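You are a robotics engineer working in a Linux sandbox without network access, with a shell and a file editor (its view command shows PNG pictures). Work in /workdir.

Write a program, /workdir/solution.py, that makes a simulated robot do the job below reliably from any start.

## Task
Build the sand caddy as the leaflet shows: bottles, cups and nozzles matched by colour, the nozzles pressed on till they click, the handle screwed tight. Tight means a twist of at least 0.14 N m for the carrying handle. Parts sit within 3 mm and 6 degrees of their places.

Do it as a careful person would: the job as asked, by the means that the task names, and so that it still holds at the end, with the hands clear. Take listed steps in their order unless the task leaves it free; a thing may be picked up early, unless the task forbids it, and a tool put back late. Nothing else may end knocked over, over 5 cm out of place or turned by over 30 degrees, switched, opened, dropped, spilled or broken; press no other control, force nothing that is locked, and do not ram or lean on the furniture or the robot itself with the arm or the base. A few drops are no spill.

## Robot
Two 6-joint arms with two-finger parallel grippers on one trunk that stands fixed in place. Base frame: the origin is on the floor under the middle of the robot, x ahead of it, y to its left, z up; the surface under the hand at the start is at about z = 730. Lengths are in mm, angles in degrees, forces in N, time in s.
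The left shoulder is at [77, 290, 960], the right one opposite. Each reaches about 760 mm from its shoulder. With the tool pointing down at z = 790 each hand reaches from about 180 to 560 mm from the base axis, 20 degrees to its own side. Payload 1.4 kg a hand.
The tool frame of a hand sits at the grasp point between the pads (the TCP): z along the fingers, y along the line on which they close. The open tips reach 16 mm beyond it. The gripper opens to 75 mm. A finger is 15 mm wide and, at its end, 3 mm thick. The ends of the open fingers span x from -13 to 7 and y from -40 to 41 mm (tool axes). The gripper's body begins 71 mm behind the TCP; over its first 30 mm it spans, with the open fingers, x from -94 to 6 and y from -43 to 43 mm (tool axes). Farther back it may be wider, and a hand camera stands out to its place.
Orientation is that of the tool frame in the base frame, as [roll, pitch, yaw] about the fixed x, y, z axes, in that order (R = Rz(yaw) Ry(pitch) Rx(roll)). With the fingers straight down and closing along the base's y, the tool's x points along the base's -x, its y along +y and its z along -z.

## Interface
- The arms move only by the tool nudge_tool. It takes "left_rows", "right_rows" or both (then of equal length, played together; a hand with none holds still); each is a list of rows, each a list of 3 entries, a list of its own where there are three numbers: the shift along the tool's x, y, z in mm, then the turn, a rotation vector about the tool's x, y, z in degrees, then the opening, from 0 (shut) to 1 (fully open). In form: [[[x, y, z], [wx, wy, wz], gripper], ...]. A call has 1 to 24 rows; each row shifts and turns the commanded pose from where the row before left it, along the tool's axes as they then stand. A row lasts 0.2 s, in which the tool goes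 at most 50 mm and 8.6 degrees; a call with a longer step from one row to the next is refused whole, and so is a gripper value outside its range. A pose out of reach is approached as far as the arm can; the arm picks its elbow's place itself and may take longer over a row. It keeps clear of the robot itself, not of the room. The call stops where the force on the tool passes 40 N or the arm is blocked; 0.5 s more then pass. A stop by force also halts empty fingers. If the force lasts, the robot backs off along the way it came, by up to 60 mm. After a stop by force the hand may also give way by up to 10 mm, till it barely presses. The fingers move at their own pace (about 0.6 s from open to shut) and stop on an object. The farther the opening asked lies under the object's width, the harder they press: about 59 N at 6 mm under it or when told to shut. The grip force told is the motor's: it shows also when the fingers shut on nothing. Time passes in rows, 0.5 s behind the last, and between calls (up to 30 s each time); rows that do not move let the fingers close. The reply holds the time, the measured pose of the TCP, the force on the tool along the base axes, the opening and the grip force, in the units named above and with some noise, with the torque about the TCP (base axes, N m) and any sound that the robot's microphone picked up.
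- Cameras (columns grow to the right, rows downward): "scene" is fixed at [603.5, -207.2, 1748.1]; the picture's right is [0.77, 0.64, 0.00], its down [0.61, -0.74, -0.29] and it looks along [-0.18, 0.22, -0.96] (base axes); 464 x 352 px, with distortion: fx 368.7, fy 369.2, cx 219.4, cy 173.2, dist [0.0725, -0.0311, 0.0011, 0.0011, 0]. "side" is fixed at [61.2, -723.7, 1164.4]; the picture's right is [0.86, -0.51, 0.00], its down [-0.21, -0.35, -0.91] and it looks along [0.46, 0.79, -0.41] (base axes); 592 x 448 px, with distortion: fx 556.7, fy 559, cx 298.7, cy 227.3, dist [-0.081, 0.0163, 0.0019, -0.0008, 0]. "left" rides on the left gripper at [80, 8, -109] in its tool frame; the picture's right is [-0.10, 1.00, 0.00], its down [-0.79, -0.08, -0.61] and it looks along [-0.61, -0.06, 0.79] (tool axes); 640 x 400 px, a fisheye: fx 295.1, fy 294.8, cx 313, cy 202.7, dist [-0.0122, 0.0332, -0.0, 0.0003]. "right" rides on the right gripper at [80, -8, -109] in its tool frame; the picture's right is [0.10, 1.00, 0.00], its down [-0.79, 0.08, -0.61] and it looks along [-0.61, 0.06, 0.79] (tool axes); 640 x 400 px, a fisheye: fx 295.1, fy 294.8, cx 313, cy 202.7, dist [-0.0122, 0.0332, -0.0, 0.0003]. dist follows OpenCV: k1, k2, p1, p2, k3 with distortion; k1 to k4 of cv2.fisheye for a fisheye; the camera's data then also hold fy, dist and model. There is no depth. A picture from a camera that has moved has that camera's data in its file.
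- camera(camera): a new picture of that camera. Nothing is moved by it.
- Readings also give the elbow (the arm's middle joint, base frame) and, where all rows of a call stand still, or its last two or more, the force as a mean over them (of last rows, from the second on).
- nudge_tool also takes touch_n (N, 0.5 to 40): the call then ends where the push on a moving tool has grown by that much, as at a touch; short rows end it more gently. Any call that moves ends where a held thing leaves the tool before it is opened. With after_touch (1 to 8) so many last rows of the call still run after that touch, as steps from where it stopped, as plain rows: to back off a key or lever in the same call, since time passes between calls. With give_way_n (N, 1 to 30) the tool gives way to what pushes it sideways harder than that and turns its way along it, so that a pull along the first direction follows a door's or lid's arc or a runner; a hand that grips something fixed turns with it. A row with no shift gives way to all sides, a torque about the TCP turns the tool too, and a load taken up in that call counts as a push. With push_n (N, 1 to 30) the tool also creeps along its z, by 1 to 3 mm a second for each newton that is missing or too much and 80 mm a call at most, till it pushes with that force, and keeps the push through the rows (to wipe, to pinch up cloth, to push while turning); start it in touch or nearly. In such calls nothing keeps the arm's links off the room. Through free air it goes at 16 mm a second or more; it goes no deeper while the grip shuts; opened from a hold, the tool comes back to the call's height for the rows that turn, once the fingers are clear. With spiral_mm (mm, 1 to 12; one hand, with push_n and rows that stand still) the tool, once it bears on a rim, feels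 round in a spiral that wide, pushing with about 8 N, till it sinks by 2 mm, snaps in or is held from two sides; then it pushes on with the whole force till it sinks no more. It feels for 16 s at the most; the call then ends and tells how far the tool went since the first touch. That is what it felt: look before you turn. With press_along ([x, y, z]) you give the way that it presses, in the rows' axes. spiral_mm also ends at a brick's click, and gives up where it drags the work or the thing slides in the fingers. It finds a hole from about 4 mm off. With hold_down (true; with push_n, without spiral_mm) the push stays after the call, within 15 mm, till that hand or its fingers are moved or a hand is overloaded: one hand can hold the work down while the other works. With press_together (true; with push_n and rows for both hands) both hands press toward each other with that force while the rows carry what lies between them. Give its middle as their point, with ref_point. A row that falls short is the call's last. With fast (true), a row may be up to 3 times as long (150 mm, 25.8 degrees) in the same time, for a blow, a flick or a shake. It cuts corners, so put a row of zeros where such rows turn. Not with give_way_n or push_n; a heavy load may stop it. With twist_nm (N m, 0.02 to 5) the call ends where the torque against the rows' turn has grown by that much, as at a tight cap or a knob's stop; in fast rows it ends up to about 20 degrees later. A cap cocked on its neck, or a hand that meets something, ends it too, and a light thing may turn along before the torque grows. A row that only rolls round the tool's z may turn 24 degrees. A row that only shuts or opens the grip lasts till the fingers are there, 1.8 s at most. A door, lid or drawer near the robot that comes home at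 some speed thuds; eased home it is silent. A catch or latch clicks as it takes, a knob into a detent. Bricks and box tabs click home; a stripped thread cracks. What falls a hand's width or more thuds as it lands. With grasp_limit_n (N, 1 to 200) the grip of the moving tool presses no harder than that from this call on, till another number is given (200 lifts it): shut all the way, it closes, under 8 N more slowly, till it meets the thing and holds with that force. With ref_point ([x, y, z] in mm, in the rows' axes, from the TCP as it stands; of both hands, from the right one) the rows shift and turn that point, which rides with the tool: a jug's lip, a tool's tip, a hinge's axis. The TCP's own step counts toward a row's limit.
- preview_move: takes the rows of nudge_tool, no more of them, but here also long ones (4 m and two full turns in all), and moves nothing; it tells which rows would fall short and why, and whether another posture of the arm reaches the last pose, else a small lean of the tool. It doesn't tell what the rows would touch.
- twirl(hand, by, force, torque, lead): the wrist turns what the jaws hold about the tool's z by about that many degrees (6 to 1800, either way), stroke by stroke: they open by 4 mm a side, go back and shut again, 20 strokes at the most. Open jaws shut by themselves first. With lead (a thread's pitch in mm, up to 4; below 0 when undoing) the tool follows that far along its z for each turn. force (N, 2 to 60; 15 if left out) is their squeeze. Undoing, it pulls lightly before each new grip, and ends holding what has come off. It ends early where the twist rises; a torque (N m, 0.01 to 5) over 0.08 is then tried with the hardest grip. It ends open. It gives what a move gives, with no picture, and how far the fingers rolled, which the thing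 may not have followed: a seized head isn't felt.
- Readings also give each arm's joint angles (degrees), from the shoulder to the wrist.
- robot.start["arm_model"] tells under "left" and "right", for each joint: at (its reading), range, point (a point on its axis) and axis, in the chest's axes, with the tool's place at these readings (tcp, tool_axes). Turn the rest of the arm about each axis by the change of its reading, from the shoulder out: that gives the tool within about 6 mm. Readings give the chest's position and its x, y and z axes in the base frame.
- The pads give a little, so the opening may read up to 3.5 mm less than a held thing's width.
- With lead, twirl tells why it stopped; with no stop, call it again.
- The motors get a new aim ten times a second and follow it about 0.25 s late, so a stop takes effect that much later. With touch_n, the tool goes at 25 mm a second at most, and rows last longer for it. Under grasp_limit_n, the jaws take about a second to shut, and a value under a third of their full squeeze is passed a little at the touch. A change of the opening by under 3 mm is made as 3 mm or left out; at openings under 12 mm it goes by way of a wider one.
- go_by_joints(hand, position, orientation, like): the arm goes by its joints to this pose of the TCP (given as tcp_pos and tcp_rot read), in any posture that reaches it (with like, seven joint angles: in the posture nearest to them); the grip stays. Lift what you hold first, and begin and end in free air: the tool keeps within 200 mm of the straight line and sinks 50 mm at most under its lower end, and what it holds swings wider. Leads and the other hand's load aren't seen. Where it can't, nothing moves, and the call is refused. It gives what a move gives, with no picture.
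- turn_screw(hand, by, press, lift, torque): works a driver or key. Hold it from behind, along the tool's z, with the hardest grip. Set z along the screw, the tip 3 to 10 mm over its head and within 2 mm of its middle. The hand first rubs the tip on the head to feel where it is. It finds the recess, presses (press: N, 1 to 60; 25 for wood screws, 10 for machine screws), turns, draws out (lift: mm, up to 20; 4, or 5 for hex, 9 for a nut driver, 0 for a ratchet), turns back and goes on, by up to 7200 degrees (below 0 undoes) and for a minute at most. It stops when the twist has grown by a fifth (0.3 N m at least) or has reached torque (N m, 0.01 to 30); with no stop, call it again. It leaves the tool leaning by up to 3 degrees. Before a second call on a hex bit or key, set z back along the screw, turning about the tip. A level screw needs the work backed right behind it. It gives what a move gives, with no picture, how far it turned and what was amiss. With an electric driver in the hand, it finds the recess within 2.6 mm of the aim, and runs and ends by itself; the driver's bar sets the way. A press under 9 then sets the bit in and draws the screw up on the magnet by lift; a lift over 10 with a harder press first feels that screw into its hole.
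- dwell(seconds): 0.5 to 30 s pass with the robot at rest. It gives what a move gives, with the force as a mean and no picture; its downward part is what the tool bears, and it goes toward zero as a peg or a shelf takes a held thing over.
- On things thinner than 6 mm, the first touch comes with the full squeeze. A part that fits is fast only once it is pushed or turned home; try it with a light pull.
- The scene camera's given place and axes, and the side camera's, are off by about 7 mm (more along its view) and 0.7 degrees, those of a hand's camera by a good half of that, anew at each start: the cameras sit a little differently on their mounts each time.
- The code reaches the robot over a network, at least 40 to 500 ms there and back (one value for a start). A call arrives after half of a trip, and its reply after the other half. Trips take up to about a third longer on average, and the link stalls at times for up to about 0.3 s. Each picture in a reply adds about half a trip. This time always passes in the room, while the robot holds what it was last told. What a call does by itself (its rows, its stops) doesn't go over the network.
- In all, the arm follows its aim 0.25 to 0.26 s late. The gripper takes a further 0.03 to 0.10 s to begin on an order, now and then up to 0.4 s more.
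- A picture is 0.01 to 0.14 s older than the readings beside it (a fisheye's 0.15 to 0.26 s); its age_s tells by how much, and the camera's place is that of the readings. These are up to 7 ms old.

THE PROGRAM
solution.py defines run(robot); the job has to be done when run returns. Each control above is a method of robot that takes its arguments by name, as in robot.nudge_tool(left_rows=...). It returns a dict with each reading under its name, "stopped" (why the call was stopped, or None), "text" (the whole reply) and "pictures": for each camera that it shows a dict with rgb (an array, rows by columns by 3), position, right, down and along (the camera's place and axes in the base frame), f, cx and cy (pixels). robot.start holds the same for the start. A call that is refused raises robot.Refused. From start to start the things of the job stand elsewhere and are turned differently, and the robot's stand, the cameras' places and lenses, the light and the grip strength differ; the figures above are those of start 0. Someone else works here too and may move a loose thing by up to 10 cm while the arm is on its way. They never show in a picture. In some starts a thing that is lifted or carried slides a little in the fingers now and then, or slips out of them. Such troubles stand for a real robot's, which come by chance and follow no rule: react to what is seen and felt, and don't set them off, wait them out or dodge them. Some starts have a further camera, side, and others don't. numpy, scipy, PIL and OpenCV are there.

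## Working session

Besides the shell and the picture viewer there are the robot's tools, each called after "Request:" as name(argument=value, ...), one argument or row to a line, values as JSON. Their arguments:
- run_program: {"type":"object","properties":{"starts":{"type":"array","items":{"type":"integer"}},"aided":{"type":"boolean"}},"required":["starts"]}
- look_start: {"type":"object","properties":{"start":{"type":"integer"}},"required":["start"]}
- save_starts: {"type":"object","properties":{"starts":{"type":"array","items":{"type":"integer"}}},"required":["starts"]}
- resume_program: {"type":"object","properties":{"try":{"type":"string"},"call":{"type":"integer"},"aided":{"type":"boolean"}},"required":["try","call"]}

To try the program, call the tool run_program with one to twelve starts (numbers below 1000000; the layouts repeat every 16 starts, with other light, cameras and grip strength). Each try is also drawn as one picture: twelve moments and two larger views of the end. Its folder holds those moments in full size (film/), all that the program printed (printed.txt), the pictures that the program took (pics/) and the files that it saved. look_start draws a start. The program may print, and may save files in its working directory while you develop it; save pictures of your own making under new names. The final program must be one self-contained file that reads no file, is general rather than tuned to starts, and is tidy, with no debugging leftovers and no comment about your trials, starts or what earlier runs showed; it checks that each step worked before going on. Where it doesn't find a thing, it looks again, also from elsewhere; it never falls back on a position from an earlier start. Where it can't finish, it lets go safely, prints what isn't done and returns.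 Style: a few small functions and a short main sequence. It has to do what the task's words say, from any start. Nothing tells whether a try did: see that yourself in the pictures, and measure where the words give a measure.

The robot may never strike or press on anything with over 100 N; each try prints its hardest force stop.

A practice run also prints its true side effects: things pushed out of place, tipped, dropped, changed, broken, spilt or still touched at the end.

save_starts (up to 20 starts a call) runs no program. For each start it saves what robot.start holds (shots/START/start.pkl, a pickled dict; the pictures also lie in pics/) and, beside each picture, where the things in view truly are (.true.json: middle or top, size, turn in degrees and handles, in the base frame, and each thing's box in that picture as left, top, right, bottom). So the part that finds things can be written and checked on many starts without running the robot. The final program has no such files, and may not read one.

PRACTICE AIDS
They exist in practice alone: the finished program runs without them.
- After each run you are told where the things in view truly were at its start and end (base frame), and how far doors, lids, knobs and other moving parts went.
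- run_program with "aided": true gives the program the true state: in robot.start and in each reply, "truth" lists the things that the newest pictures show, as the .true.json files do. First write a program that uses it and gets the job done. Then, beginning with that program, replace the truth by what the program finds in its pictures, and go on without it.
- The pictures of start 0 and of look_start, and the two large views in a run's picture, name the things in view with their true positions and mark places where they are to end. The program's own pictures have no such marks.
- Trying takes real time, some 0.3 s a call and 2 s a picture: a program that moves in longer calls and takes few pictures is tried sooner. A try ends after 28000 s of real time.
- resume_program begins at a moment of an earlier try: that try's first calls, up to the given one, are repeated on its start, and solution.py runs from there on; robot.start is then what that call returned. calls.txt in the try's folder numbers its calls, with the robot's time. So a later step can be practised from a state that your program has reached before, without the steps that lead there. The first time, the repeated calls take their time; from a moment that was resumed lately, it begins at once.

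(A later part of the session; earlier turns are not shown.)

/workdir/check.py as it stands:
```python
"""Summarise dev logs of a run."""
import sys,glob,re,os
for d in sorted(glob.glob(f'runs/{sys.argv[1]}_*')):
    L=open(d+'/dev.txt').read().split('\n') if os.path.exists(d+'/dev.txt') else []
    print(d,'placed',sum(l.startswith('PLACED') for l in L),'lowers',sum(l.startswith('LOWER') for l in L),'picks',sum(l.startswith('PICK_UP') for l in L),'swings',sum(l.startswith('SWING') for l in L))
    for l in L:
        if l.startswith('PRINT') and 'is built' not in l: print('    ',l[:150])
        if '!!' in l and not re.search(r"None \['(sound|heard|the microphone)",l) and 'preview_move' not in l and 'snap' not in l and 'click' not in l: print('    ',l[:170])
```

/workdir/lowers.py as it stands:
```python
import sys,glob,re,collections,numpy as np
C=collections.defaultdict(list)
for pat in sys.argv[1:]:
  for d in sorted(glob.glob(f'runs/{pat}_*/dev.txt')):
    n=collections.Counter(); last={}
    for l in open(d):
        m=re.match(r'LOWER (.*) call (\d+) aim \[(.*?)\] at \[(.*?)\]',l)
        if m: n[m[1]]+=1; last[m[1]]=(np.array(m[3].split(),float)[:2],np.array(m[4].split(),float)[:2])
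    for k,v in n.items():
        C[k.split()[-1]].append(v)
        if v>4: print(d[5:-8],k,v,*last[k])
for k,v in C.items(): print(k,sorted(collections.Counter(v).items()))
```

Request:
run_program(
  starts=[31008,31009,31010,31011,31012,31013,31014,31015,31016,31017,31018,31019],
  aided=true,
)

```text
start 31008: the program ran to its end; ended at 1836 s after 815 calls; force stops 0; side effects: none; picture: runs/059_start31008/film.png
truly, at the start (base frame, mm): caddy foot middle [512.0, 38.0, 747.0], turned 28.0 degrees; red sand bottle middle [553.0, 227.0, 772.0], turned -140.0 degrees; yellow sand bottle middle [553.0, 415.0, 772.0], turned -65.0 degrees; green sand bottle middle [555.0, 321.0, 772.0], turned -90.0 degrees; blue sand bottle middle [295.0, 350.0, 768.0], turned 129.0 degrees; purple sand bottle middle [469.0, 275.0, 772.0], turned -65.0 degrees; red nozzle middle [532.0, -252.0, 749.0], turned -94.0 degrees; yellow nozzle middle [440.0, -332.0, 749.0], turned -94.0 degrees; green nozzle middle [454.0, -163.0, 749.0], turned -94.0 degrees; blue nozzle middle [448.0, -247.0, 749.0], turned -94.0 degrees; purple nozzle middle [536.0, -167.0, 749.0], turned -94.0 degrees; carrying handle middle [525.0, -347.0, 812.0], turned -94.0 degrees; bottle tray middle [513.0, 321.0, 737.0], turned -90.0 degrees; nozzle tray middle [492.0, -254.0, 738.0], turned -94.0 degrees
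truly, at the end (base frame, mm): caddy foot middle [314.0, 23.0, 747.0], turned 26.0 degrees; red sand bottle middle [553.0, 227.0, 772.0], turned -140.0 degrees; yellow sand bottle middle [498.0, 492.0, 753.0], turned 177.0 degrees; green sand bottle middle [323.0, 79.0, 782.0], turned -112.0 degrees; blue sand bottle middle [265.0, 49.0, 782.0], turned 48.0 degrees; purple sand bottle middle [273.0, -15.0, 782.0], turned -116.0 degrees; red nozzle middle [532.0, -252.0, 749.0], turned -94.0 degrees; yellow nozzle middle [440.0, -332.0, 749.0], turned -94.0 degrees; green nozzle middle [454.0, -163.0, 749.0], turned -94.0 degrees; blue nozzle middle [448.0, -247.0, 749.0], turned -94.0 degrees; purple nozzle middle [536.0, -167.0, 749.0], turned -94.0 degrees; carrying handle middle [525.0, -347.0, 812.0], turned -94.0 degrees; nozzle tray middle [492.0, -254.0, 738.0], turned -94.0 degrees; bottle tray middle [513.0, 321.0, 737.0], turned -90.0 degrees
Trying again: the yellow bottle has slipped
Trying again: the yellow bottle could not be taken
Trying again: the yellow bottle could not be taken
Trying again: the yellow bottle could not be taken
Trying again: the yellow bottle could not be taken
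Stopped: the yellow bottle could not be taken. Not put on: yellow bottle, red bottle, purple nozzle, blue nozzle, green nozzle, yellow nozzle, red nozzle, handle.

start 31009: the program ran to its end; ended at 1002 s after 678 calls; force stops 0; side effects: none; picture: runs/059_start31009/film.png
truly, at the start (base frame, mm): caddy foot middle [526.0, -56.0, 747.0], turned 85.0 degrees; red sand bottle middle [562.0, 167.0, 772.0], turned -137.0 degrees; yellow sand bottle middle [551.0, 354.0, 772.0], turned -62.0 degrees; green sand bottle middle [558.0, 261.0, 772.0], turned -87.0 degrees; blue sand bottle middle [453.0, 319.0, 772.0], turned 74.0 degrees; purple sand bottle middle [475.0, 210.0, 772.0], turned -62.0 degrees; red nozzle middle [553.0, -314.0, 749.0], turned -90.0 degrees; yellow nozzle middle [467.0, -401.0, 749.0], turned -90.0 degrees; green nozzle middle [468.0, -231.0, 749.0], turned -90.0 degrees; blue nozzle middle [469.0, -315.0, 749.0], turned -90.0 degrees; purple nozzle middle [551.0, -229.0, 749.0], turned -90.0 degrees; carrying handle middle [553.0, -409.0, 812.0], turned -90.0 degrees; bottle tray middle [516.0, 258.0, 737.0], turned -87.0 degrees; nozzle tray middle [513.0, -319.0, 738.0], turned -90.0 degrees
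truly, at the end (base frame, mm): caddy foot middle [316.0, -27.0, 747.0], turned 83.0 degrees; red sand bottle middle [371.0, -34.0, 782.0], turned -169.0 degrees; yellow sand bottle middle [340.0, 23.0, 782.0], turned -92.0 degrees; green sand bottle middle [274.0, 12.0, 782.0], turned -155.0 degrees; blue sand bottle middle [267.0, -53.0, 782.0], turned -27.0 degrees; purple sand bottle middle [326.0, -82.0, 782.0], turned -92.0 degrees; red nozzle middle [371.0, -34.0, 827.0], turned 31.0 degrees; yellow nozzle middle [340.0, 23.0, 827.0], turned -27.0 degrees; green nozzle middle [274.0, 12.0, 827.0], turned -44.0 degrees; blue nozzle middle [267.0, -53.0, 827.0], turned -18.0 degrees; purple nozzle middle [326.0, -82.0, 827.0], turned -62.0 degrees; carrying handle middle [316.0, -27.0, 829.0], turned -31.0 degrees; nozzle tray middle [513.0, -319.0, 738.0], turned -90.0 degrees; bottle tray middle [516.0, 258.0, 737.0], turned -87.0 degrees
Trying again: the purple bottle has slipped
The sand caddy is built.

start 31010: the program ran to its end; ended at 868 s after 588 calls; force stops 0; side effects: none; picture: runs/059_start31010/film.png
truly, at the start (base frame, mm): caddy foot middle [474.0, 110.0, 747.0], turned -103.0 degrees; red sand bottle middle [499.0, 322.0, 772.0], turned -139.0 degrees; yellow sand bottle middle [495.0, 510.0, 772.0], turned -64.0 degrees; green sand bottle middle [499.0, 416.0, 772.0], turned -89.0 degrees; blue sand bottle middle [438.0, 436.0, 772.0], turned -85.0 degrees; purple sand bottle middle [414.0, 369.0, 772.0], turned -64.0 degrees; red nozzle middle [501.0, -143.0, 749.0], turned -91.0 degrees; yellow nozzle middle [414.0, -229.0, 749.0], turned -91.0 degrees; green nozzle middle [417.0, -59.0, 749.0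], turned -91.0 degrees; blue nozzle middle [417.0, -143.0, 749.0], turned -91.0 degrees; purple nozzle middle [500.0, -58.0, 749.0], turned -91.0 degrees; carrying handle middle [500.0, -238.0, 812.0], turned -91.0 degrees; nozzle tray middle [461.0, -148.0, 738.0], turned -91.0 degrees; bottle tray middle [457.0, 416.0, 737.0], turned -89.0 degrees
truly, at the end (base frame, mm): caddy foot middle [318.0, 57.0, 747.0], turned -102.0 degrees; red sand bottle middle [262.0, 69.0, 782.0], turned 169.0 degrees; yellow sand bottle middle [288.0, 9.0, 782.0], turned -163.0 degrees; green sand bottle middle [354.0, 14.0, 782.0], turned -168.0 degrees; blue sand bottle middle [368.0, 79.0, 782.0], turned -121.0 degrees; purple sand bottle middle [311.0, 112.0, 782.0], turned -112.0 degrees; red nozzle middle [262.0, 69.0, 827.0], turned -66.0 degrees; yellow nozzle middle [288.0, 9.0, 827.0], turned -44.0 degrees; green nozzle middle [354.0, 14.0, 827.0], turned -33.0 degrees; blue nozzle middle [368.0, 79.0, 827.0], turned -58.0 degrees; purple nozzle middle [311.0, 112.0, 827.0], turned -58.0 degrees; carrying handle middle [318.0, 57.0, 829.0], turned -41.0 degrees; bottle tray middle [457.0, 416.0, 737.0], turned -89.0 degrees; nozzle tray middle [457.0, -154.0, 738.0], turned -88.0 degrees
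The sand caddy is built.

start 31011: the program ran to its end; ended at 1031 s after 749 calls; force stops 0; side effects: none; picture: runs/059_start31011/film.png
truly, at the start (base frame, mm): caddy foot middle [491.0, 37.0, 747.0], turned -93.0 degrees; red sand bottle middle [557.0, 235.0, 772.0], turned -139.0 degrees; yellow sand bottle middle [554.0, 423.0, 772.0], turned -64.0 degrees; green sand bottle middle [558.0, 329.0, 772.0], turned -89.0 degrees; blue sand bottle middle [333.0, 336.0, 768.0], turned 150.0 degrees; purple sand bottle middle [472.0, 282.0, 772.0], turned -64.0 degrees; red nozzle middle [544.0, -227.0, 749.0], turned -92.0 degrees; yellow nozzle middle [455.0, -312.0, 749.0], turned -92.0 degrees; green nozzle middle [461.0, -142.0, 749.0], turned -92.0 degrees; blue nozzle middle [460.0, -226.0, 749.0], turned -92.0 degrees; purple nozzle middle [544.0, -142.0, 749.0], turned -92.0 degrees; carrying handle middle [541.0, -322.0, 812.0], turned -92.0 degrees; bottle tray middle [516.0, 329.0, 737.0], turned -89.0 degrees; nozzle tray middle [504.0, -231.0, 738.0], turned -92.0 degrees
truly, at the end (base frame, mm): caddy foot middle [311.0, 13.0, 747.0], turned -91.0 degrees; red sand bottle middle [255.0, 15.0, 782.0], turned 132.0 degrees; yellow sand bottle middle [292.0, -39.0, 782.0], turned -135.0 degrees; green sand bottle middle [355.0, -20.0, 782.0], turned -140.0 degrees; blue sand bottle middle [356.0, 46.0, 782.0], turned 104.0 degrees; purple sand bottle middle [293.0, 66.0, 782.0], turned -108.0 degrees; red nozzle middle [255.0, 15.0, 827.0], turned -83.0 degrees; yellow nozzle middle [292.0, -39.0, 829.0], turned -42.0 degrees; green nozzle middle [355.0, -20.0, 827.0], turned -69.0 degrees; blue nozzle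 middle [356.0, 46.0, 827.0], turned -73.0 degrees; purple nozzle middle [293.0, 66.0, 827.0], turned -52.0 degrees; carrying handle middle [311.0, 13.0, 829.0], turned -38.0 degrees; bottle tray middle [516.0, 329.0, 737.0], turned -89.0 degrees; nozzle tray middle [504.0, -231.0, 738.0], turned -92.0 degrees
The sand caddy is built.

start 31012: the program ran to its end; ended at 964 s after 566 calls; force stops 0; side effects: none; picture: runs/059_start31012/film.png
truly, at the start (base frame, mm): caddy foot middle [492.0, 107.0, 747.0], turned -105.0 degrees; red sand bottle middle [542.0, 311.0, 772.0], turned -142.0 degrees; yellow sand bottle middle [550.0, 498.0, 772.0], turned -67.0 degrees; green sand bottle middle [548.0, 404.0, 772.0], turned -92.0 degrees; blue sand bottle middle [449.0, 445.0, 772.0], turned 112.0 degrees; purple sand bottle middle [460.0, 362.0, 772.0], turned -67.0 degrees; red nozzle middle [554.0, -173.0, 749.0], turned -91.0 degrees; yellow nozzle middle [467.0, -259.0, 749.0], turned -91.0 degrees; green nozzle middle [471.0, -89.0, 749.0], turned -91.0 degrees; blue nozzle middle [470.0, -173.0, 749.0], turned -91.0 degrees; purple nozzle middle [554.0, -88.0, 749.0], turned -91.0 degrees; carrying handle middle [552.0, -268.0, 812.0], turned -91.0 degrees; bottle tray middle [506.0, 406.0, 737.0], turned -92.0 degrees; caddy leaflet middle [737.0, 138.0, 863.0], turned -93.0 degrees; nozzle tray middle [514.0, -178.0, 738.0], turned -91.0 degrees
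truly, at the end (base frame, mm): caddy foot middle [324.0, 57.0, 747.0], turned -102.0 degrees; red sand bottle middle [268.0, 68.0, 782.0], turned 126.0 degrees; yellow sand bottle middle [296.0, 9.0, 782.0], turned -159.0 degrees; green sand bottle middle [361.0, 15.0, 782.0], turned -167.0 degrees; blue sand bottle middle [374.0, 80.0, 782.0], turned 58.0 degrees; purple sand bottle middle [318.0, 113.0, 782.0], turned -111.0 degrees; red nozzle middle [268.0, 68.0, 827.0], turned -82.0 degrees; yellow nozzle middle [296.0, 9.0, 827.0], turned -42.0 degrees; green nozzle middle [361.0, 15.0, 828.0], turned -72.0 degrees; blue nozzle middle [374.0, 80.0, 827.0], turned -56.0 degrees; purple nozzle middle [318.0, 113.0, 827.0], turned -55.0 degrees; carrying handle middle [324.0, 57.0, 829.0], turned -39.0 degrees; bottle tray middle [506.0, 406.0, 737.0], turned -92.0 degrees; nozzle tray middle [514.0, -178.0, 738.0], turned -91.0 degrees
The sand caddy is built.

start 31013: the program ran to its end; ended at 765 s after 572 calls; force stops 0; side effects: none; picture: runs/059_start31013/film.png
truly, at the start (base frame, mm): caddy foot middle [443.0, -34.0, 747.0], turned -80.0 degrees; red sand bottle middle [507.0, 167.0, 772.0], turned -139.0 degrees; yellow sand bottle middle [505.0, 355.0, 772.0], turned -64.0 degrees; green sand bottle middle [508.0, 261.0, 772.0], turned -89.0 degrees; blue sand bottle middle [339.0, 346.0, 768.0], turned 129.0 degrees; purple sand bottle middle [423.0, 214.0, 772.0], turned -64.0 degrees; red nozzle middle [505.0, -325.0, 749.0], turned -93.0 degrees; yellow nozzle middle [414.0, -407.0, 749.0], turned -93.0 degrees; green nozzle middle [425.0, -237.0, 749.0], turned -93.0 degrees; blue nozzle middle [421.0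, -321.0, 749.0], turned -93.0 degrees; purple nozzle middle [508.0, -240.0, 749.0], turned -93.0 degrees; carrying handle middle [500.0, -420.0, 812.0], turned -93.0 degrees; bottle tray middle [466.0, 261.0, 737.0], turned -89.0 degrees; nozzle tray middle [465.0, -328.0, 738.0], turned -93.0 degrees; teal t-shirt middle [701.0, 345.0, 762.0], its own corners (two of the hem, then the upper outer ends) [[622.0, 340.0, 731.0], [694.0, 349.0, 731.0], [750.0, 247.0, 731.0], [646.0, 422.0, 731.0]], the middle of its top edge [785.0, 323.0, 735.0], 20% lying open
truly, at the end (base frame, mm): caddy foot middle [318.0, -19.0, 747.0], turned -86.0 degrees; red sand bottle middle [261.0, -23.0, 782.0], turned 161.0 degrees; yellow sand bottle middle [304.0, -73.0, 782.0], turned -127.0 degrees; green sand bottle middle [365.0, -49.0, 782.0], turned -132.0 degrees; blue sand bottle middle [361.0, 16.0, 782.0], turned 77.0 degrees; purple sand bottle middle [296.0, 32.0, 782.0], turned -99.0 degrees; red nozzle middle [261.0, -23.0, 827.0], turned -74.0 degrees; yellow nozzle middle [304.0, -73.0, 827.0], turned -31.0 degrees; green nozzle middle [365.0, -49.0, 827.0], turned -62.0 degrees; blue nozzle middle [361.0, 15.0, 828.0], turned -60.0 degrees; purple nozzle middle [296.0, 32.0, 827.0], turned -44.0 degrees; carrying handle middle [318.0, -19.0, 829.0], turned -28.0 degrees; nozzle tray middle [465.0, -328.0, 738.0], turned -93.0 degrees; bottle tray middle [466.0, 261.0, 737.0], turned -89.0 degrees; batik mat middle [680.0, -342.0, 754.0], its own corners [[761.0, -301.0, 731.0], [679.0, -440.0, 733.0], [738.0, -390.0, 754.0], [622.0, -274.0, 731.0]], 22% lying open
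The sand caddy is built.

start 31014: the program ran to its end; ended at 3619 s after 1989 calls; force stops 0; side effects: none; picture: runs/059_start31014/film.png
truly, at the start (base frame, mm): caddy foot middle [461.0, 25.0, 747.0], turned -76.0 degrees; red sand bottle middle [503.0, 227.0, 772.0], turned -140.0 degrees; yellow sand bottle middle [503.0, 415.0, 772.0], turned -65.0 degrees; green sand bottle middle [505.0, 321.0, 772.0], turned -90.0 degrees; blue sand bottle middle [311.0, 332.0, 768.0], turned -59.0 degrees; purple sand bottle middle [419.0, 275.0, 772.0], turned -65.0 degrees; red nozzle middle [483.0, -246.0, 749.0], turned -97.0 degrees; yellow nozzle middle [387.0, -321.0, 749.0], turned -97.0 degrees; green nozzle middle [409.0, -152.0, 749.0], turned -97.0 degrees; blue nozzle middle [400.0, -236.0, 749.0], turned -97.0 degrees; purple nozzle middle [492.0, -161.0, 749.0], turned -97.0 degrees; carrying handle middle [471.0, -340.0, 812.0], turned -97.0 degrees; nozzle tray middle [443.0, -245.0, 738.0], turned -97.0 degrees; batik mat middle [681.0, -292.0, 754.0], its own corners [[761.0, -251.0, 731.0], [679.0, -390.0, 733.0], [738.0, -340.0, 754.0], [622.0, -224.0, 731.0]], 22% lying open; bottle tray middle [463.0, 321.0, 737.0], turned -90.0 degrees
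truly, at the end (base frame, mm): caddy foot middle [321.0, 8.0, 747.0], turned -71.0 degrees; red sand bottle middle [503.0, 227.0, 772.0], turned -140.0 degrees; yellow sand bottle middle [503.0, 415.0, 772.0], turned -65.0 degrees; green sand bottle middle [505.0, 321.0, 772.0], turned -90.0 degrees; blue sand bottle middle [311.0, 332.0, 768.0], turned -59.0 degrees; purple sand bottle middle [299.0, 63.0, 800.0], turned -97.0 degrees; red nozzle middle [483.0, -246.0, 749.0], turned -97.0 degrees; yellow nozzle middle [387.0, -321.0, 749.0], turned -97.0 degrees; green nozzle middle [409.0, -152.0, 749.0], turned -97.0 degrees; blue nozzle middle [400.0, -236.0, 749.0], turned -97.0 degrees; purple nozzle middle [492.0, -161.0, 749.0], turned -97.0 degrees; carrying handle middle [471.0, -340.0, 812.0], turned -97.0 degrees; nozzle tray middle [443.0, -245.0, 738.0], turned -97.0 degrees; bottle tray middle [463.0, 321.0, 737.0], turned -90.0 degrees; batik mat middle [681.0, -292.0, 754.0], its own corners [[761.0, -251.0, 731.0], [679.0, -390.0, 733.0], [738.0, -340.0, 754.0], [622.0, -224.0, 731.0]], 22% lying open
Trying again: the purple bottle has slipped
Trying again: the purple bottle could not be taken
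Trying again: the purple bottle could not be taken
Trying again: the purple bottle could not be taken
Trying again: the purple bottle is nowhere to be seen
Stopped: the purple bottle could not be taken. Not put on: purple bottle, blue bottle, green bottle, yellow bottle, red bottle, purple nozzle, blue nozzle, green nozzle, yellow nozzle, red nozzle, handle.

start 31015: the program ran to its end; ended at 945 s after 594 calls; force stops 0; side effects: none; picture: runs/059_start31015/film.png
truly, at the start (base frame, mm): caddy foot middle [453.0, -96.0, 747.0], turned 148.0 degrees; red sand bottle middle [503.0, 127.0, 772.0], turned -140.0 degrees; yellow sand bottle middle [503.0, 315.0, 772.0], turned -65.0 degrees; green sand bottle middle [505.0, 221.0, 772.0], turned -90.0 degrees; blue sand bottle middle [278.0, 258.0, 768.0], turned 77.0 degrees; purple sand bottle middle [419.0, 175.0, 772.0], turned -65.0 degrees; red nozzle middle [486.0, -373.0, 749.0], turned -94.0 degrees; yellow nozzle middle [394.0, -453.0, 749.0], turned -94.0 degrees; green nozzle middle [407.0, -284.0, 749.0], turned -94.0 degrees; blue nozzle middle [402.0, -368.0, 749.0], turned -94.0 degrees; purple nozzle middle [490.0, -288.0, 749.0], turned -94.0 degrees; carrying handle middle [479.0, -467.0, 812.0], turned -94.0 degrees; nozzle tray middle [446.0, -375.0, 738.0], turned -94.0 degrees; bottle tray middle [463.0, 221.0, 737.0], turned -90.0 degrees; teal t-shirt middle [701.0, 295.0, 762.0], its own corners (two of the hem, then the upper outer ends) [[622.0, 290.0, 731.0], [694.0, 299.0, 731.0], [750.0, 197.0, 731.0], [646.0, 372.0, 731.0]], the middle of its top edge [785.0, 273.0, 735.0], 20% lying open; batik mat middle [680.0, -392.0, 754.0], its own corners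 [[761.0, -351.0, 731.0], [679.0, -490.0, 733.0], [738.0, -440.0, 754.0], [622.0, -324.0, 731.0]], 22% lying open
truly, at the end (base frame, mm): caddy foot middle [315.0, -37.0, 747.0], turned 148.0 degrees; red sand bottle middle [346.0, 10.0, 782.0], turned -167.0 degrees; yellow sand bottle middle [278.0, 5.0, 782.0], turned -160.0 degrees; green sand bottle middle [263.0, -57.0, 782.0], turned -180.0 degrees; blue sand bottle middle [319.0, -93.0, 782.0], turned 94.0 degrees; purple sand bottle middle [370.0, -50.0, 782.0], turned -94.0 degrees; red nozzle middle [346.0, 10.0, 827.0], turned -97.0 degrees; yellow nozzle middle [278.0, 5.0, 827.0], turned -15.0 degrees; green nozzle middle [263.0, -57.0, 827.0], turned -47.0 degrees; blue nozzle middle [319.0, -93.0, 827.0], turned -24.0 degrees; purple nozzle middle [370.0, -50.0, 827.0], turned -57.0 degrees; carrying handle middle [315.0, -37.0, 829.0], turned -27.0 degrees; nozzle tray middle [446.0, -375.0, 738.0], turned -94.0 degrees; bottle tray middle [463.0, 221.0, 737.0], turned -90.0 degrees; teal t-shirt middle [701.0, 295.0, 762.0], its own corners (two of the hem, then the upper outer ends) [[622.0, 290.0, 731.0], [694.0, 299.0, 731.0], [750.0, 197.0, 731.0], [646.0, 372.0, 731.0]], the middle of its top edge [785.0, 273.0, 735.0], 20% lying open
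The sand caddy is built.

start 31016: the program ran to its end; ended at 775 s after 582 calls; force stops 0; side effects: none; picture: runs/059_start31016/film.png
truly, at the start (base frame, mm): caddy foot middle [464.0, 32.0, 747.0], turned 7.0 degrees; red sand bottle middle [484.0, 225.0, 772.0], turned -144.0 degrees; yellow sand bottle middle [499.0, 413.0, 772.0], turned -69.0 degrees; green sand bottle middle [494.0, 319.0, 772.0], turned -94.0 degrees; blue sand bottle middle [431.0, 394.0, 772.0], turned -137.0 degrees; purple sand bottle middle [404.0, 280.0, 772.0], turned -69.0 degrees; red nozzle middle [487.0, -248.0, 749.0], turned -89.0 degrees; yellow nozzle middle [403.0, -337.0, 749.0], turned -89.0 degrees; green nozzle middle [400.0, -167.0, 749.0], turned -89.0 degrees; blue nozzle middle [403.0, -251.0, 749.0], turned -89.0 degrees; purple nozzle middle [483.0, -163.0, 749.0], turned -89.0 degrees; carrying handle middle [490.0, -343.0, 812.0], turned -89.0 degrees; bottle tray middle [452.0, 322.0, 737.0], turned -94.0 degrees; nozzle tray middle [447.0, -254.0, 738.0], turned -89.0 degrees
truly, at the end (base frame, mm): caddy foot middle [315.0, 24.0, 747.0], turned 0.0 degrees; red sand bottle middle [315.0, -31.0, 782.0], turned -167.0 degrees; yellow sand bottle middle [367.0, 6.0, 782.0], turned -127.0 degrees; green sand bottle middle [347.0, 69.0, 782.0], turned -136.0 degrees; blue sand bottle middle [282.0, 70.0, 782.0], turned 123.0 degrees; purple sand bottle middle [261.0, 6.0, 782.0], turned -120.0 degrees; red nozzle middle [315.0, -31.0, 827.0], turned -58.0 degrees; yellow nozzle middle [367.0, 6.0, 827.0], turned -36.0 degrees; green nozzle middle [347.0, 69.0, 827.0], turned -55.0 degrees; blue nozzle middle [282.0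, 70.0, 827.0], turned -56.0 degrees; purple nozzle middle [261.0, 6.0, 828.0], turned -50.0 degrees; carrying handle middle [315.0, 24.0, 829.0], turned -31.0 degrees; bottle tray middle [452.0, 322.0, 737.0], turned -94.0 degrees; nozzle tray middle [447.0, -254.0, 738.0], turned -89.0 degrees; batik mat middle [681.0, -292.0, 754.0], its own corners [[761.0, -251.0, 731.0], [679.0, -390.0, 733.0], [738.0, -340.0, 754.0], [622.0, -224.0, 731.0]], 22% lying open
The sand caddy is built.

start 31017: the program ran to its end; ended at 845 s after 598 calls; force stops 0; side effects: none; picture: runs/059_start31017/film.png
truly, at the start (base frame, mm): caddy foot middle [448.0, -19.0, 747.0], turned -60.0 degrees; red sand bottle middle [499.0, 162.0, 772.0], turned -144.0 degrees; yellow sand bottle middle [511.0, 350.0, 772.0], turned -69.0 degrees; green sand bottle middle [507.0, 256.0, 772.0], turned -94.0 degrees; blue sand bottle middle [398.0, 316.0, 772.0], turned 71.0 degrees; purple sand bottle middle [418.0, 215.0, 772.0], turned -69.0 degrees; red nozzle middle [490.0, -303.0, 749.0], turned -94.0 degrees; yellow nozzle middle [399.0, -385.0, 749.0], turned -94.0 degrees; green nozzle middle [411.0, -215.0, 749.0], turned -94.0 degrees; blue nozzle middle [407.0, -299.0, 749.0], turned -94.0 degrees; purple nozzle middle [494.0, -219.0, 749.0], turned -94.0 degrees; carrying handle middle [484.0, -398.0, 812.0], turned -94.0 degrees; nozzle tray middle [450.0, -306.0, 738.0], turned -94.0 degrees; bottle tray middle [465.0, 258.0, 737.0], turned -94.0 degrees; batik mat middle [680.0, -342.0, 754.0], its own corners [[761.0, -301.0, 731.0], [679.0, -440.0, 733.0], [738.0, -390.0, 754.0], [622.0, -274.0, 731.0]], 22% lying open; caddy leaflet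 middle [720.0, -25.0, 863.0], turned -91.0 degrees
truly, at the end (base frame, mm): caddy foot middle [311.0, 2.0, 747.0], turned -64.0 degrees; red sand bottle middle [259.0, -23.0, 782.0], turned 155.0 degrees; yellow sand bottle middle [318.0, -54.0, 782.0], turned -108.0 degrees; green sand bottle middle [365.0, -9.0, 782.0], turned -152.0 degrees; blue sand bottle middle [336.0, 51.0, 782.0], turned 48.0 degrees; purple sand bottle middle [273.0, 42.0, 782.0], turned -106.0 degrees; red nozzle middle [259.0, -23.0, 827.0], turned -79.0 degrees; yellow nozzle middle [318.0, -54.0, 827.0], turned -37.0 degrees; green nozzle middle [365.0, -9.0, 827.0], turned -62.0 degrees; blue nozzle middle [336.0, 51.0, 827.0], turned -60.0 degrees; purple nozzle middle [273.0, 42.0, 827.0], turned -46.0 degrees; carrying handle middle [311.0, 2.0, 829.0], turned -31.0 degrees; nozzle tray middle [450.0, -306.0, 738.0], turned -94.0 degrees; bottle tray middle [465.0, 258.0, 737.0], turned -94.0 degrees; batik mat middle [680.0, -342.0, 754.0], its own corners [[761.0, -301.0, 731.0], [679.0, -440.0, 733.0], [738.0, -390.0, 754.0], [622.0, -274.0, 731.0]], 22% lying open
Trying again: the green bottle has slipped
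The sand caddy is built.

start 31018: the program ran to its end; ended at 1183 s after 706 calls; force stops 0; side effects: none; picture: runs/059_start31018/film.png
truly, at the start (base frame, mm): caddy foot middle [482.0, 63.0, 747.0], turned -88.0 degrees; red sand bottle middle [502.0, 217.0, 772.0], turned -141.0 degrees; yellow sand bottle middle [505.0, 404.0, 772.0], turned -66.0 degrees; green sand bottle middle [505.0, 310.0, 772.0], turned -91.0 degrees; blue sand bottle middle [223.0, 341.0, 768.0], turned 93.0 degrees; purple sand bottle middle [418.0, 266.0, 772.0], turned -66.0 degrees; red nozzle middle [500.0, -277.0, 749.0], turned -94.0 degrees; yellow nozzle middle [408.0, -358.0, 749.0], turned -94.0 degrees; green nozzle middle [420.0, -188.0, 749.0], turned -94.0 degrees; blue nozzle middle [416.0, -272.0, 749.0], turned -94.0 degrees; purple nozzle middle [503.0, -192.0, 749.0], turned -94.0 degrees; carrying handle middle [494.0, -371.0, 812.0], turned -94.0 degrees; nozzle tray middle [460.0, -279.0, 738.0], turned -94.0 degrees; bottle tray middle [463.0, 311.0, 737.0], turned -91.0 degrees; batik mat middle [681.0, -292.0, 754.0], its own corners [[761.0, -251.0, 731.0], [679.0, -390.0, 733.0], [738.0, -340.0, 754.0], [622.0, -224.0, 731.0]], 22% lying open; caddy leaflet middle [730.0, 31.0, 863.0], turned -91.0 degrees
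truly, at the end (base frame, mm): caddy foot middle [310.0, 30.0, 747.0], turned -78.0 degrees; red sand bottle middle [255.0, 18.0, 782.0], turned 174.0 degrees; yellow sand bottle middle [304.0, -25.0, 782.0], turned -131.0 degrees; green sand bottle middle [360.0, 8.0, 782.0], turned -137.0 degrees; blue sand bottle middle [348.0, 71.0, 782.0], turned -9.0 degrees; purple sand bottle middle [283.0, 80.0, 782.0], turned -104.0 degrees; red nozzle middle [255.0, 18.0, 828.0], turned -78.0 degrees; yellow nozzle middle [304.0, -25.0, 828.0], turned -36.0 degrees; green nozzle middle [360.0, 8.0, 827.0], turned -65.0 degrees; blue nozzle middle [348.0, 71.0, 827.0], turned -66.0 degrees; purple nozzle middle [283.0, 80.0, 828.0], turned -47.0 degrees; carrying handle middle [310.0, 30.0, 829.0], turned -31.0 degrees; nozzle tray middle [460.0, -279.0, 738.0], turned -94.0 degrees; bottle tray middle [463.0, 311.0, 737.0], turned -91.0 degrees; batik mat middle [681.0, -292.0, 754.0], its own corners [[761.0, -251.0, 731.0], [679.0, -390.0, 733.0], [738.0, -340.0, 754.0], [622.0, -224.0, 731.0]], 22% lying open
Trying again: the blue bottle has slipped
The sand caddy is built.

start 31019: the program ran to its end; ended at 833 s after 585 calls; force stops 0; side effects: none; picture: runs/059_start31019/film.png
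truly, at the start (base frame, mm): caddy foot middle [492.0, 79.0, 747.0], turned 44.0 degrees; red sand bottle middle [548.0, 270.0, 772.0], turned -136.0 degrees; yellow sand bottle middle [535.0, 458.0, 772.0], turned -61.0 degrees; green sand bottle middle [543.0, 364.0, 772.0], turned -86.0 degrees; blue sand bottle middle [353.0, 439.0, 768.0], turned 173.0 degrees; purple sand bottle middle [461.0, 312.0, 772.0], turned -61.0 degrees; red nozzle middle [554.0, -197.0, 749.0], turned -87.0 degrees; yellow nozzle middle [473.0, -288.0, 749.0], turned -87.0 degrees; green nozzle middle [464.0, -118.0, 749.0], turned -87.0 degrees; blue nozzle middle [470.0, -202.0, 749.0], turned -87.0 degrees; purple nozzle middle [547.0, -112.0, 749.0], turned -87.0 degrees; carrying handle middle [559.0, -292.0, 812.0], turned -87.0 degrees; bottle tray middle [501.0, 361.0, 737.0], turned -86.0 degrees; nozzle tray middle [514.0, -204.0, 738.0], turned -87.0 degrees
truly, at the end (base frame, mm): caddy foot middle [323.0, 38.0, 747.0], turned 51.0 degrees; red sand bottle middle [366.0, 3.0, 782.0], turned 143.0 degrees; yellow sand bottle middle [370.0, 69.0, 782.0], turned -115.0 degrees; green sand bottle middle [308.0, 93.0, 782.0], turned -155.0 degrees; blue sand bottle middle [267.0, 42.0, 782.0], turned 96.0 degrees; purple sand bottle middle [302.0, -14.0, 782.0], turned -115.0 degrees; red nozzle middle [366.0, 3.0, 827.0], turned -93.0 degrees; yellow nozzle middle [370.0, 69.0, 828.0], turned -38.0 degrees; green nozzle middle [308.0, 93.0, 827.0], turned -53.0 degrees; blue nozzle middle [267.0, 42.0, 827.0], turned -61.0 degrees; purple nozzle middle [302.0, -14.0, 828.0], turned -57.0 degrees; carrying handle middle [323.0, 38.0, 829.0], turned -35.0 degrees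; bottle tray middle [501.0, 361.0, 737.0], turned -86.0 degrees; nozzle tray middle [514.0, -204.0, 738.0], turned -87.0 degrees
The sand caddy is built.
```

```bash
cd /workdir; python3 check.py 059 | cut -c1-150; python3 lowers.py 059 | tail -3
```

```text
runs/059_start31008 placed 3 lowers 7 picks 54 swings 0
        !! 206 nudge_tool stopped in row 5 (left hand): the held thing left the tool; the commanded pose is now the measured one ['stopped in row 5 (l
     PRINT Trying again: the yellow bottle has slipped
     PRINT Trying again: the yellow bottle could not be taken
     PRINT Trying again: the yellow bottle could not be taken
     PRINT Trying again: the yellow bottle could not be taken
     PRINT Trying again: the yellow bottle could not be taken
     PRINT Stopped: the yellow bottle could not be taken. Not put on: yellow bottle, red bottle, purple nozzle, blue nozzle, green nozzle, yellow nozz
runs/059_start31009 placed 11 lowers 35 picks 12 swings 46
        !! 126 nudge_tool stopped in row 3 (left hand): the held thing left the tool; the commanded pose is now the measured one ['stopped in row 3 (l
     PRINT Trying again: the purple bottle has slipped
runs/059_start31010 placed 11 lowers 22 picks 11 swings 46
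runs/059_start31011 placed 11 lowers 39 picks 11 swings 46
runs/059_start31012 placed 11 lowers 22 picks 11 swings 46
runs/059_start31013 placed 11 lowers 23 picks 11 swings 46
runs/059_start31014 placed 0 lowers 0 picks 41 swings 0
        !! 112 nudge_tool stopped in row 15 (left hand): the held thing left the tool; the commanded pose is now the measured one ['stopped in row 15 
     PRINT Trying again: the purple bottle has slipped
     PRINT Trying again: the purple bottle could not be taken
     PRINT Trying again: the purple bottle could not be taken
     PRINT Trying again: the purple bottle could not be taken
     PRINT Trying again: the purple bottle is nowhere to be seen
     PRINT Stopped: the purple bottle could not be taken. Not put on: purple bottle, blue bottle, green bottle, yellow bottle, red bottle, purple nozz
runs/059_start31015 placed 11 lowers 25 picks 11 swings 46
runs/059_start31016 placed 11 lowers 26 picks 12 swings 46
runs/059_start31017 placed 11 lowers 23 picks 12 swings 46
        !! 177 nudge_tool stopped in row 6 (left hand): the held thing left the tool; the commanded pose is now the measured one ['stopped in row 6 (l
     PRINT Trying again: the green bottle has slipped
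runs/059_start31018 placed 11 lowers 26 picks 12 swings 48
        !! 213 nudge_tool stopped in row 3 (left hand): the held thing left the tool; the commanded pose is now the measured one ['stopped in row 3 (l
     PRINT Trying again: the blue bottle has slipped
runs/059_start31019 placed 11 lowers 23 picks 11 swings 46
bottle [(2, 43), (3, 7), (4, 1), (5, 1), (7, 1)]
nozzle [(2, 42), (3, 6), (4, 2)]
handle [(2, 5), (3, 2), (4, 1), (9, 2)]
```

```bash
cd /workdir && awk '/^GRIP yellow bottle/{p=1} p{print}' runs/059_start31008/dev.txt | grep -v "glide call" | head -50 | cut -c1-210
```

```text
GRIP yellow bottle call 201 left est (array([560.92, 403.93, 771.96]), 0) true ([553.0, 415.0, 772.0], -65.0, 0, [734.0, 811.0])
   grip -> True call 203 est (array([560.84, 404.3 , 771.95]), 0) true ([553.0, 415.0, 773.0], -65.0, 0, [734.0, 811.0]) tool 12 12
   pick_up -> True call 204 est (array([557.15, 403.58, 788.51]), 1) true ([549.0, 414.0, 787.0], -65.0, 1, [748.0, 826.0]) tool 12 11
   !! 206 nudge_tool stopped in row 5 (left hand): the held thing left the tool; the commanded pose is now the measured one ['stopped in row 5 (left hand): the held thing left the tool; the commanded pose is no
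PRINT Trying again: the yellow bottle has slipped
SAVED before_yellow_bottle call 210 t 326.6
   best of 2 (lean 0) 44 call 213 yellow bottle:0.18 moved [-1.59 -2.18  0.01] pass [-0.  0.  0.] 0.1s
   fit 45 call 213 red bottle:0.85 moved [ 1.17 -2.8   0.04] pass [0.05 0.17 0.02] 0.1s
   best of 1 (lean 0) 46 call 216 yellow bottle:0.11 moved [-2.3   5.53 -0.12] pass [-0.   -0.01 -0.  ] 0.1s
   best of 14 (lean 92) 47 call 219 yellow bottle:0.63 moved [-5.44 -3.56 -0.22 -1.95 -1.16  1.74] pass [-0.01  0.01 -0.01] 0.1s
PICK_UP yellow bottle call 219 left est (array([504.6 , 482.71, 749.78]), 92) true ([498.0, 492.0, 753.0], 177.0, 104, [721.0, 784.0])
   fit 48 call 224 yellow bottle:0.09 moved [ 0.09  0.07  0.01  0.03  0.01 -3.32] pass [ 0.   -0.01  0.  ] 0.1s
   best of 28 (lean 89) 49 call 224 yellow bottle:0.41 moved [-1.41  1.84  0.39  0.49  0.27 -3.18] pass [0.01 0.   0.01] 0.1s
   pick_up -> False call 224 est None true ([498.0, 492.0, 753.0], 177.0, 104, [721.0, 784.0]) tool -58 40
   best of 14 (lean 91) 50 call 228 yellow bottle:0.54 moved [-5.05 -8.75 -0.   -1.   -0.65  6.43] pass [-0.01  0.02  0.  ] 0.1s
PICK_UP yellow bottle call 228 left est (array([509.63, 479.3 , 750.  ]), 91) true ([498.0, 492.0, 753.0], 177.0, 104, [721.0, 784.0])
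   fit 51 call 233 yellow bottle:0.10 moved [0.94 0.19 0.02 0.2  0.14 0.09] pass [ 0.01 -0.05 -0.01] 0.1s
   best of 28 (lean 89) 52 call 233 yellow bottle:0.39 moved [-2.09  1.68  1.04  1.23  0.68 -1.98] pass [0.02 0.   0.03] 0.1s
   pick_up -> False call 233 est None true ([498.0, 492.0, 753.0], 177.0, 104, [721.0, 784.0]) tool -54 40
   best of 14 (lean 93) 53 call 237 yellow bottle:0.60 moved [-2.2  -5.36  0.25 -2.36 -1.33 -1.3 ] pass [-0.    0.01  0.01] 0.1s
   fit 54 call 237 red bottle:0.85 moved [-0.47  0.3  -0.  ] pass [-0.02 -0.02 -0.  ] 0.1s
PICK_UP yellow bottle call 237 left est (array([508.52, 481.51, 750.25]), 93) true ([498.0, 492.0, 753.0], 177.0, 104, [721.0, 784.0])
   fit 55 call 242 yellow bottle:0.17 moved [-0.89 -1.08  0.07  0.04  0.01 -4.03] pass [ 0.02  0.08 -0.  ] 0.1s
   best of 41 (lean 89) 56 call 242 yellow bottle:0.37 moved [ 0.23  0.72  0.23  0.92  0.48 -4.3 ] pass [ 0.01 -0.    0.01] 0.1s
   pick_up -> False call 242 est None true ([498.0, 492.0, 753.0], 177.0, 104, [721.0, 784.0]) tool -61 40
   best of 14 (lean 89) 57 call 246 yellow bottle:0.18 moved [14.12 -1.64  0.41 -0.27  0.49 -1.85] pass [0.02 0.   0.02] 0.1s
   best of 2 (lean 0) 58 call 249 yellow bottle:0.18 moved [-1.82 -1.21 -0.  ] pass [-0.  0.  0.] 0.1s
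   fit 59 call 249 red bottle:0.83 moved [ 0.17 -0.22  0.01] pass [0.01 0.01 0.01] 0.1s
   best of 1 (lean 0) 60 call 252 yellow bottle:0.11 moved [-1.39  5.82 -0.13] pass [-0.   -0.01 -0.01] 0.1s
   best of 14 (lean 91) 61 call 255 yellow bottle:0.71 moved [-7.31  2.75 -0.13  1.19  0.77  5.97] pass [-0.01 -0.   -0.  ] 0.1s
PICK_UP yellow bottle call 255 left est (array([515.12, 467.55, 749.87]), 91) true ([498.0, 492.0, 753.0], 177.0, 104, [721.0, 784.0])
   fit 62 call 260 yellow bottle:0.06 moved [-0.09  0.81  0.05 -0.15 -0.11  0.42] pass [ 0.03  0.03 -0.01] 0.1s
   best of 15 (lean 93) 63 call 260 yellow bottle:0.28 moved [-1.29  3.94  0.27 -2.45  0.73 28.18] pass [0.01 0.   0.01] 0.1s
   pick_up -> False call 260 est None true ([498.0, 492.0, 753.0], 177.0, 104, [721.0, 784.0]) tool 126 32
   best of 14 (lean 91) 64 call 264 yellow bottle:0.54 moved [-4.55 -8.95 -0.27 -0.68 -0.45  8.31] pass [-0.01  0.02 -0.01] 0.1s
PICK_UP yellow bottle call 264 left est (array([509.09, 478.74, 749.73]), 91) true ([498.0, 492.0, 753.0], 177.0, 104, [721.0, 784.0])
   fit 65 call 269 yellow bottle:0.14 moved [-1.91 -1.7   0.06  0.14  0.1  -3.15] pass [0.01 0.16 0.  ] 0.1s
   best of 41 (lean 89) 66 call 269 yellow bottle:0.39 moved [-3.41  3.13  1.63  0.99  0.56 -1.56] pass [0.04 0.   0.05] 0.1s
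   pick_up -> False call 269 est None true ([498.0, 492.0, 753.0], 177.0, 104, [721.0, 784.0]) tool -52 40
   best of 14 (lean 93) 67 call 273 yellow bottle:0.59 moved [-2.15 -5.29  0.17 -2.34 -1.31 -1.5 ] pass [-0.    0.01  0.01] 0.1s
   fit 68 call 273 red bottle:0.87 moved [-0.55  0.35 -0.05] pass [-0.02 -0.02 -0.03] 0.1s
PICK_UP yellow bottle call 273 left est (array([508.46, 481.46, 750.17]), 93) true ([498.0, 492.0, 753.0], 177.0, 104, [721.0, 784.0])
   fit 69 call 278 yellow bottle:0.23 moved [-0.6  -0.79 -0.08 -0.06 -0.05 -5.05] pass [ 0.01  0.06 -0.02] 0.1s
   best of 41 (lean 87) 70 call 278 yellow bottle:0.37 moved [ 0.53 -0.16  0.66  2.32  1.21 -4.8 ] pass [ 0.02 -0.    0.02] 0.1s
   pick_up -> False call 278 est None true ([498.0, 492.0, 753.0], 177.0, 104, [721.0, 784.0]) tool -62 36
   best of 14 (lean 0) 71 call 282 yellow bottle:0.15 moved [ -1.32 -10.85  -0.22] pass [-0.    0.02 -0.01] 0.1s
   best of 2 (lean 0) 72 call 285 yellow bottle:0.22 moved [-1.78 -1.3   0.02] pass [-0.  0.  0.] 0.1s
   fit 73 call 285 red bottle:0.82 moved [ 0.25 -0.58  0.03] pass [0.01 0.04 0.02] 0.1s
   best of 1 (lean 0) 74 call 288 yellow bottle:0.15 moved [-1.37  7.09 -0.12] pass [-0.   -0.01 -0.  ] 0.1s
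   best of 14 (lean 88) 75 call 291 yellow bottle:0.77 moved [-2.72  5.91  0.18 -2.17 -0.59 31.99] pass [-0.   -0.01  0.01] 0.1s
```

```bash
cd /workdir && awk '/^GRIP purple bottle/{p=1} p{print}' runs/059_start31014/dev.txt | head -44 | cut -c1-190 | sed -E 's/ dq \[.*//'
```

```text
GRIP purple bottle call 103 left est (array([419.98, 282.23, 770.85]), 0) true ([419.0, 275.0, 772.0], -65.0, 0, [734.0, 811.0])
   glide call 104 t 144.9 to [419.98 282.23 790.35] miss [-4.08 -1.38 -2.48]
   glide call 105 t 145.9 to [419.98 282.23 790.35] miss [-2.67  0.53 -2.57]
   glide call 106 t 146.9 to [419.98 282.23 790.35] miss [-0.05  1.46 -1.33]
   glide call 107 t 147.9 to [419.98 282.23 790.35] miss [ 0.11  1.45 -0.93]
   glide call 108 t 148.9 to [419.98 282.23 790.35] miss [-0.24  0.88 -0.45]
   grip -> True call 109 est (array([420.01, 282.94, 770.85]), 0) true ([419.0, 275.0, 773.0], -65.0, 1, [734.0, 812.0]) tool -3 12
   glide call 110 t 151.8 to [419.86 282.97 814.95] miss [-1.89  0.24  0.58]
   pick_up -> True call 110 est (array([418.16, 283.17, 796.44]), 0) true ([417.0, 275.0, 798.0], -65.0, 1, [759.0, 837.0]) tool -3 12
   !! 112 nudge_tool stopped in row 15 (left hand): the held thing left the tool; the commanded pose is now the measured one ['stopped in row 15 (left hand): the held thing left the tool; th
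PRINT Trying again: the purple bottle has slipped
   glide call 116 t 162.9 to [300.   329.86 970.  ] miss [-1.67 -1.12  0.45]
SAVED before_purple_bottle call 116 t 162.9
   glide call 117 t 167.0 to [434.24 133.26 955.  ] miss [-0.58 -0.11 -1.65]
   best of 10 (lean 90) 31 call 119 purple bottle:0.19 moved [ 3.03  5.93 -0.14 -0.27 -0.17  4.66] pass [ 0.   -0.01 -0.01] 0.1s
   fit 32 call 119 green bottle:0.86 moved [ 1.22 -0.63 -0.01] pass [ 0.05  0.04 -0.01] 0.1s
   fit 33 call 119 red bottle:0.77 moved [ 1.94 -0.3   0.08] pass [0.08 0.02 0.05] 0.1s
   glide call 120 t 172.9 to [251.55 130.   955.  ] miss [-0.28 -0.52 -0.69]
   best of 2 (lean 0) 34 call 122 purple bottle:0.20 moved [ 3.81  3.7  -0.03] pass [ 0.   -0.01 -0.  ] 0.1s
   fit 35 call 122 blue bottle:0.76 moved [ 2.44 -1.88 -0.08] pass [ 0.09  0.12 -0.06] 0.1s
   glide call 123 t 177.8 to [351.55 360.   955.  ] miss [ 1.53 -0.52 -2.77]
   best of 1 (lean 0) 36 call 125 purple bottle:0.42 moved [14.   -7.42  0.5 ] pass [0.02 0.01 0.02] 0.1s
   fit 37 call 125 blue bottle:0.47 moved [-0.69  2.31 -0.07] pass [-0.03 -0.14 -0.04] 0.1s
   fit 38 call 125 yellow bottle:0.80 moved [-0.84 -0.08 -0.07] pass [-0.04  0.01 -0.04] 0.1s
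   fit 39 call 125 red bottle:0.82 moved [-1.62 -0.13 -0.19] pass [-0.07  0.01 -0.11] 0.1s
PICK_UP purple bottle call 125 left est (array([301.88,  53.36, 783.  ]), 0) true ([299.0, 63.0, 800.0], -97.0, 0, [762.0, 839.0])
   glide call 127 t 184.0 to [301.88  53.36 853.5 ] miss [-3.43 -1.12 -0.95]
   fit 40 call 129 purple bottle:0.06 moved [ 0.88  0.59 -0.03] pass [ 0.   -0.07 -0.02] 0.1s
   best of 11 (lean 89) 41 call 129 purple bottle:0.16 moved [ 2.57  3.14 -0.21  1.13  0.57 -6.67] pass [-0.   -0.01 -0.01] 0.1s
   fit 42 call 129 red bottle:0.86 moved [ 1.6  -0.34  0.11] pass [ 0.07 -0.06  0.06] 0.1s
   fit 43 call 129 green nozzle:0.95 moved [-1.02  1.8  -0.25] pass [-0.11 -0.03 -0.14] 0.1s
   pick_up -> False call 129 est None true ([299.0, 63.0, 800.0], -97.0, 0, [762.0, 839.0]) tool -46 12
   glide call 130 t 189.7 to [351.55 220.   955.  ] miss [-0.63  0.83  0.09]
   best of 10 (lean 0) 44 call 132 purple bottle:0.00 moved [ 6.85 19.11 -0.08] pass [ 0.01 -0.03 -0.  ] 0.1s
   fit 45 call 132 blue bottle:0.65 moved [ 1.06 -1.66 -0.1 ] pass [ 0.04  0.1  -0.07] 0.1s
   fit 46 call 132 green bottle:0.75 moved [-1.38 -0.29 -0.14] pass [-0.06  0.02 -0.08] 0.1s
   fit 47 call 132 red bottle:0.85 moved [-0.86  0.15 -0.12] pass [-0.04 -0.01 -0.07] 0.1s
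   glide call 133 t 194.7 to [461.55 310.   955.  ] miss [-0.17  0.75 -0.43]
   best of 1 (lean 0) 48 call 135 purple bottle:0.00 moved [0. 0. 0.] pass [0. 0. 0.] 0.0s
   fit 49 call 135 green bottle:0.79 moved [-0.14  0.9   0.07] pass [-0.   -0.06  0.04] 0.1s
   fit 50 call 135 yellow bottle:0.77 moved [0.96 0.62 0.06] pass [ 0.04 -0.04  0.04] 0.1s
   fit 51 call 135 red bottle:0.74 moved [-0.18  0.89  0.02] pass [-0.01 -0.06  0.02] 0.1s
   glide call 136 t 200.2 to [251.55 330.   955.  ] miss [0.34 0.2  2.65]
   best of 9 (lean 90) 52 call 138 purple bottle:0.10 moved [12.88 -1.87  0.14  0.13  0.08  6.12] pass [0.01 0.   0.  ] 0.1s
```

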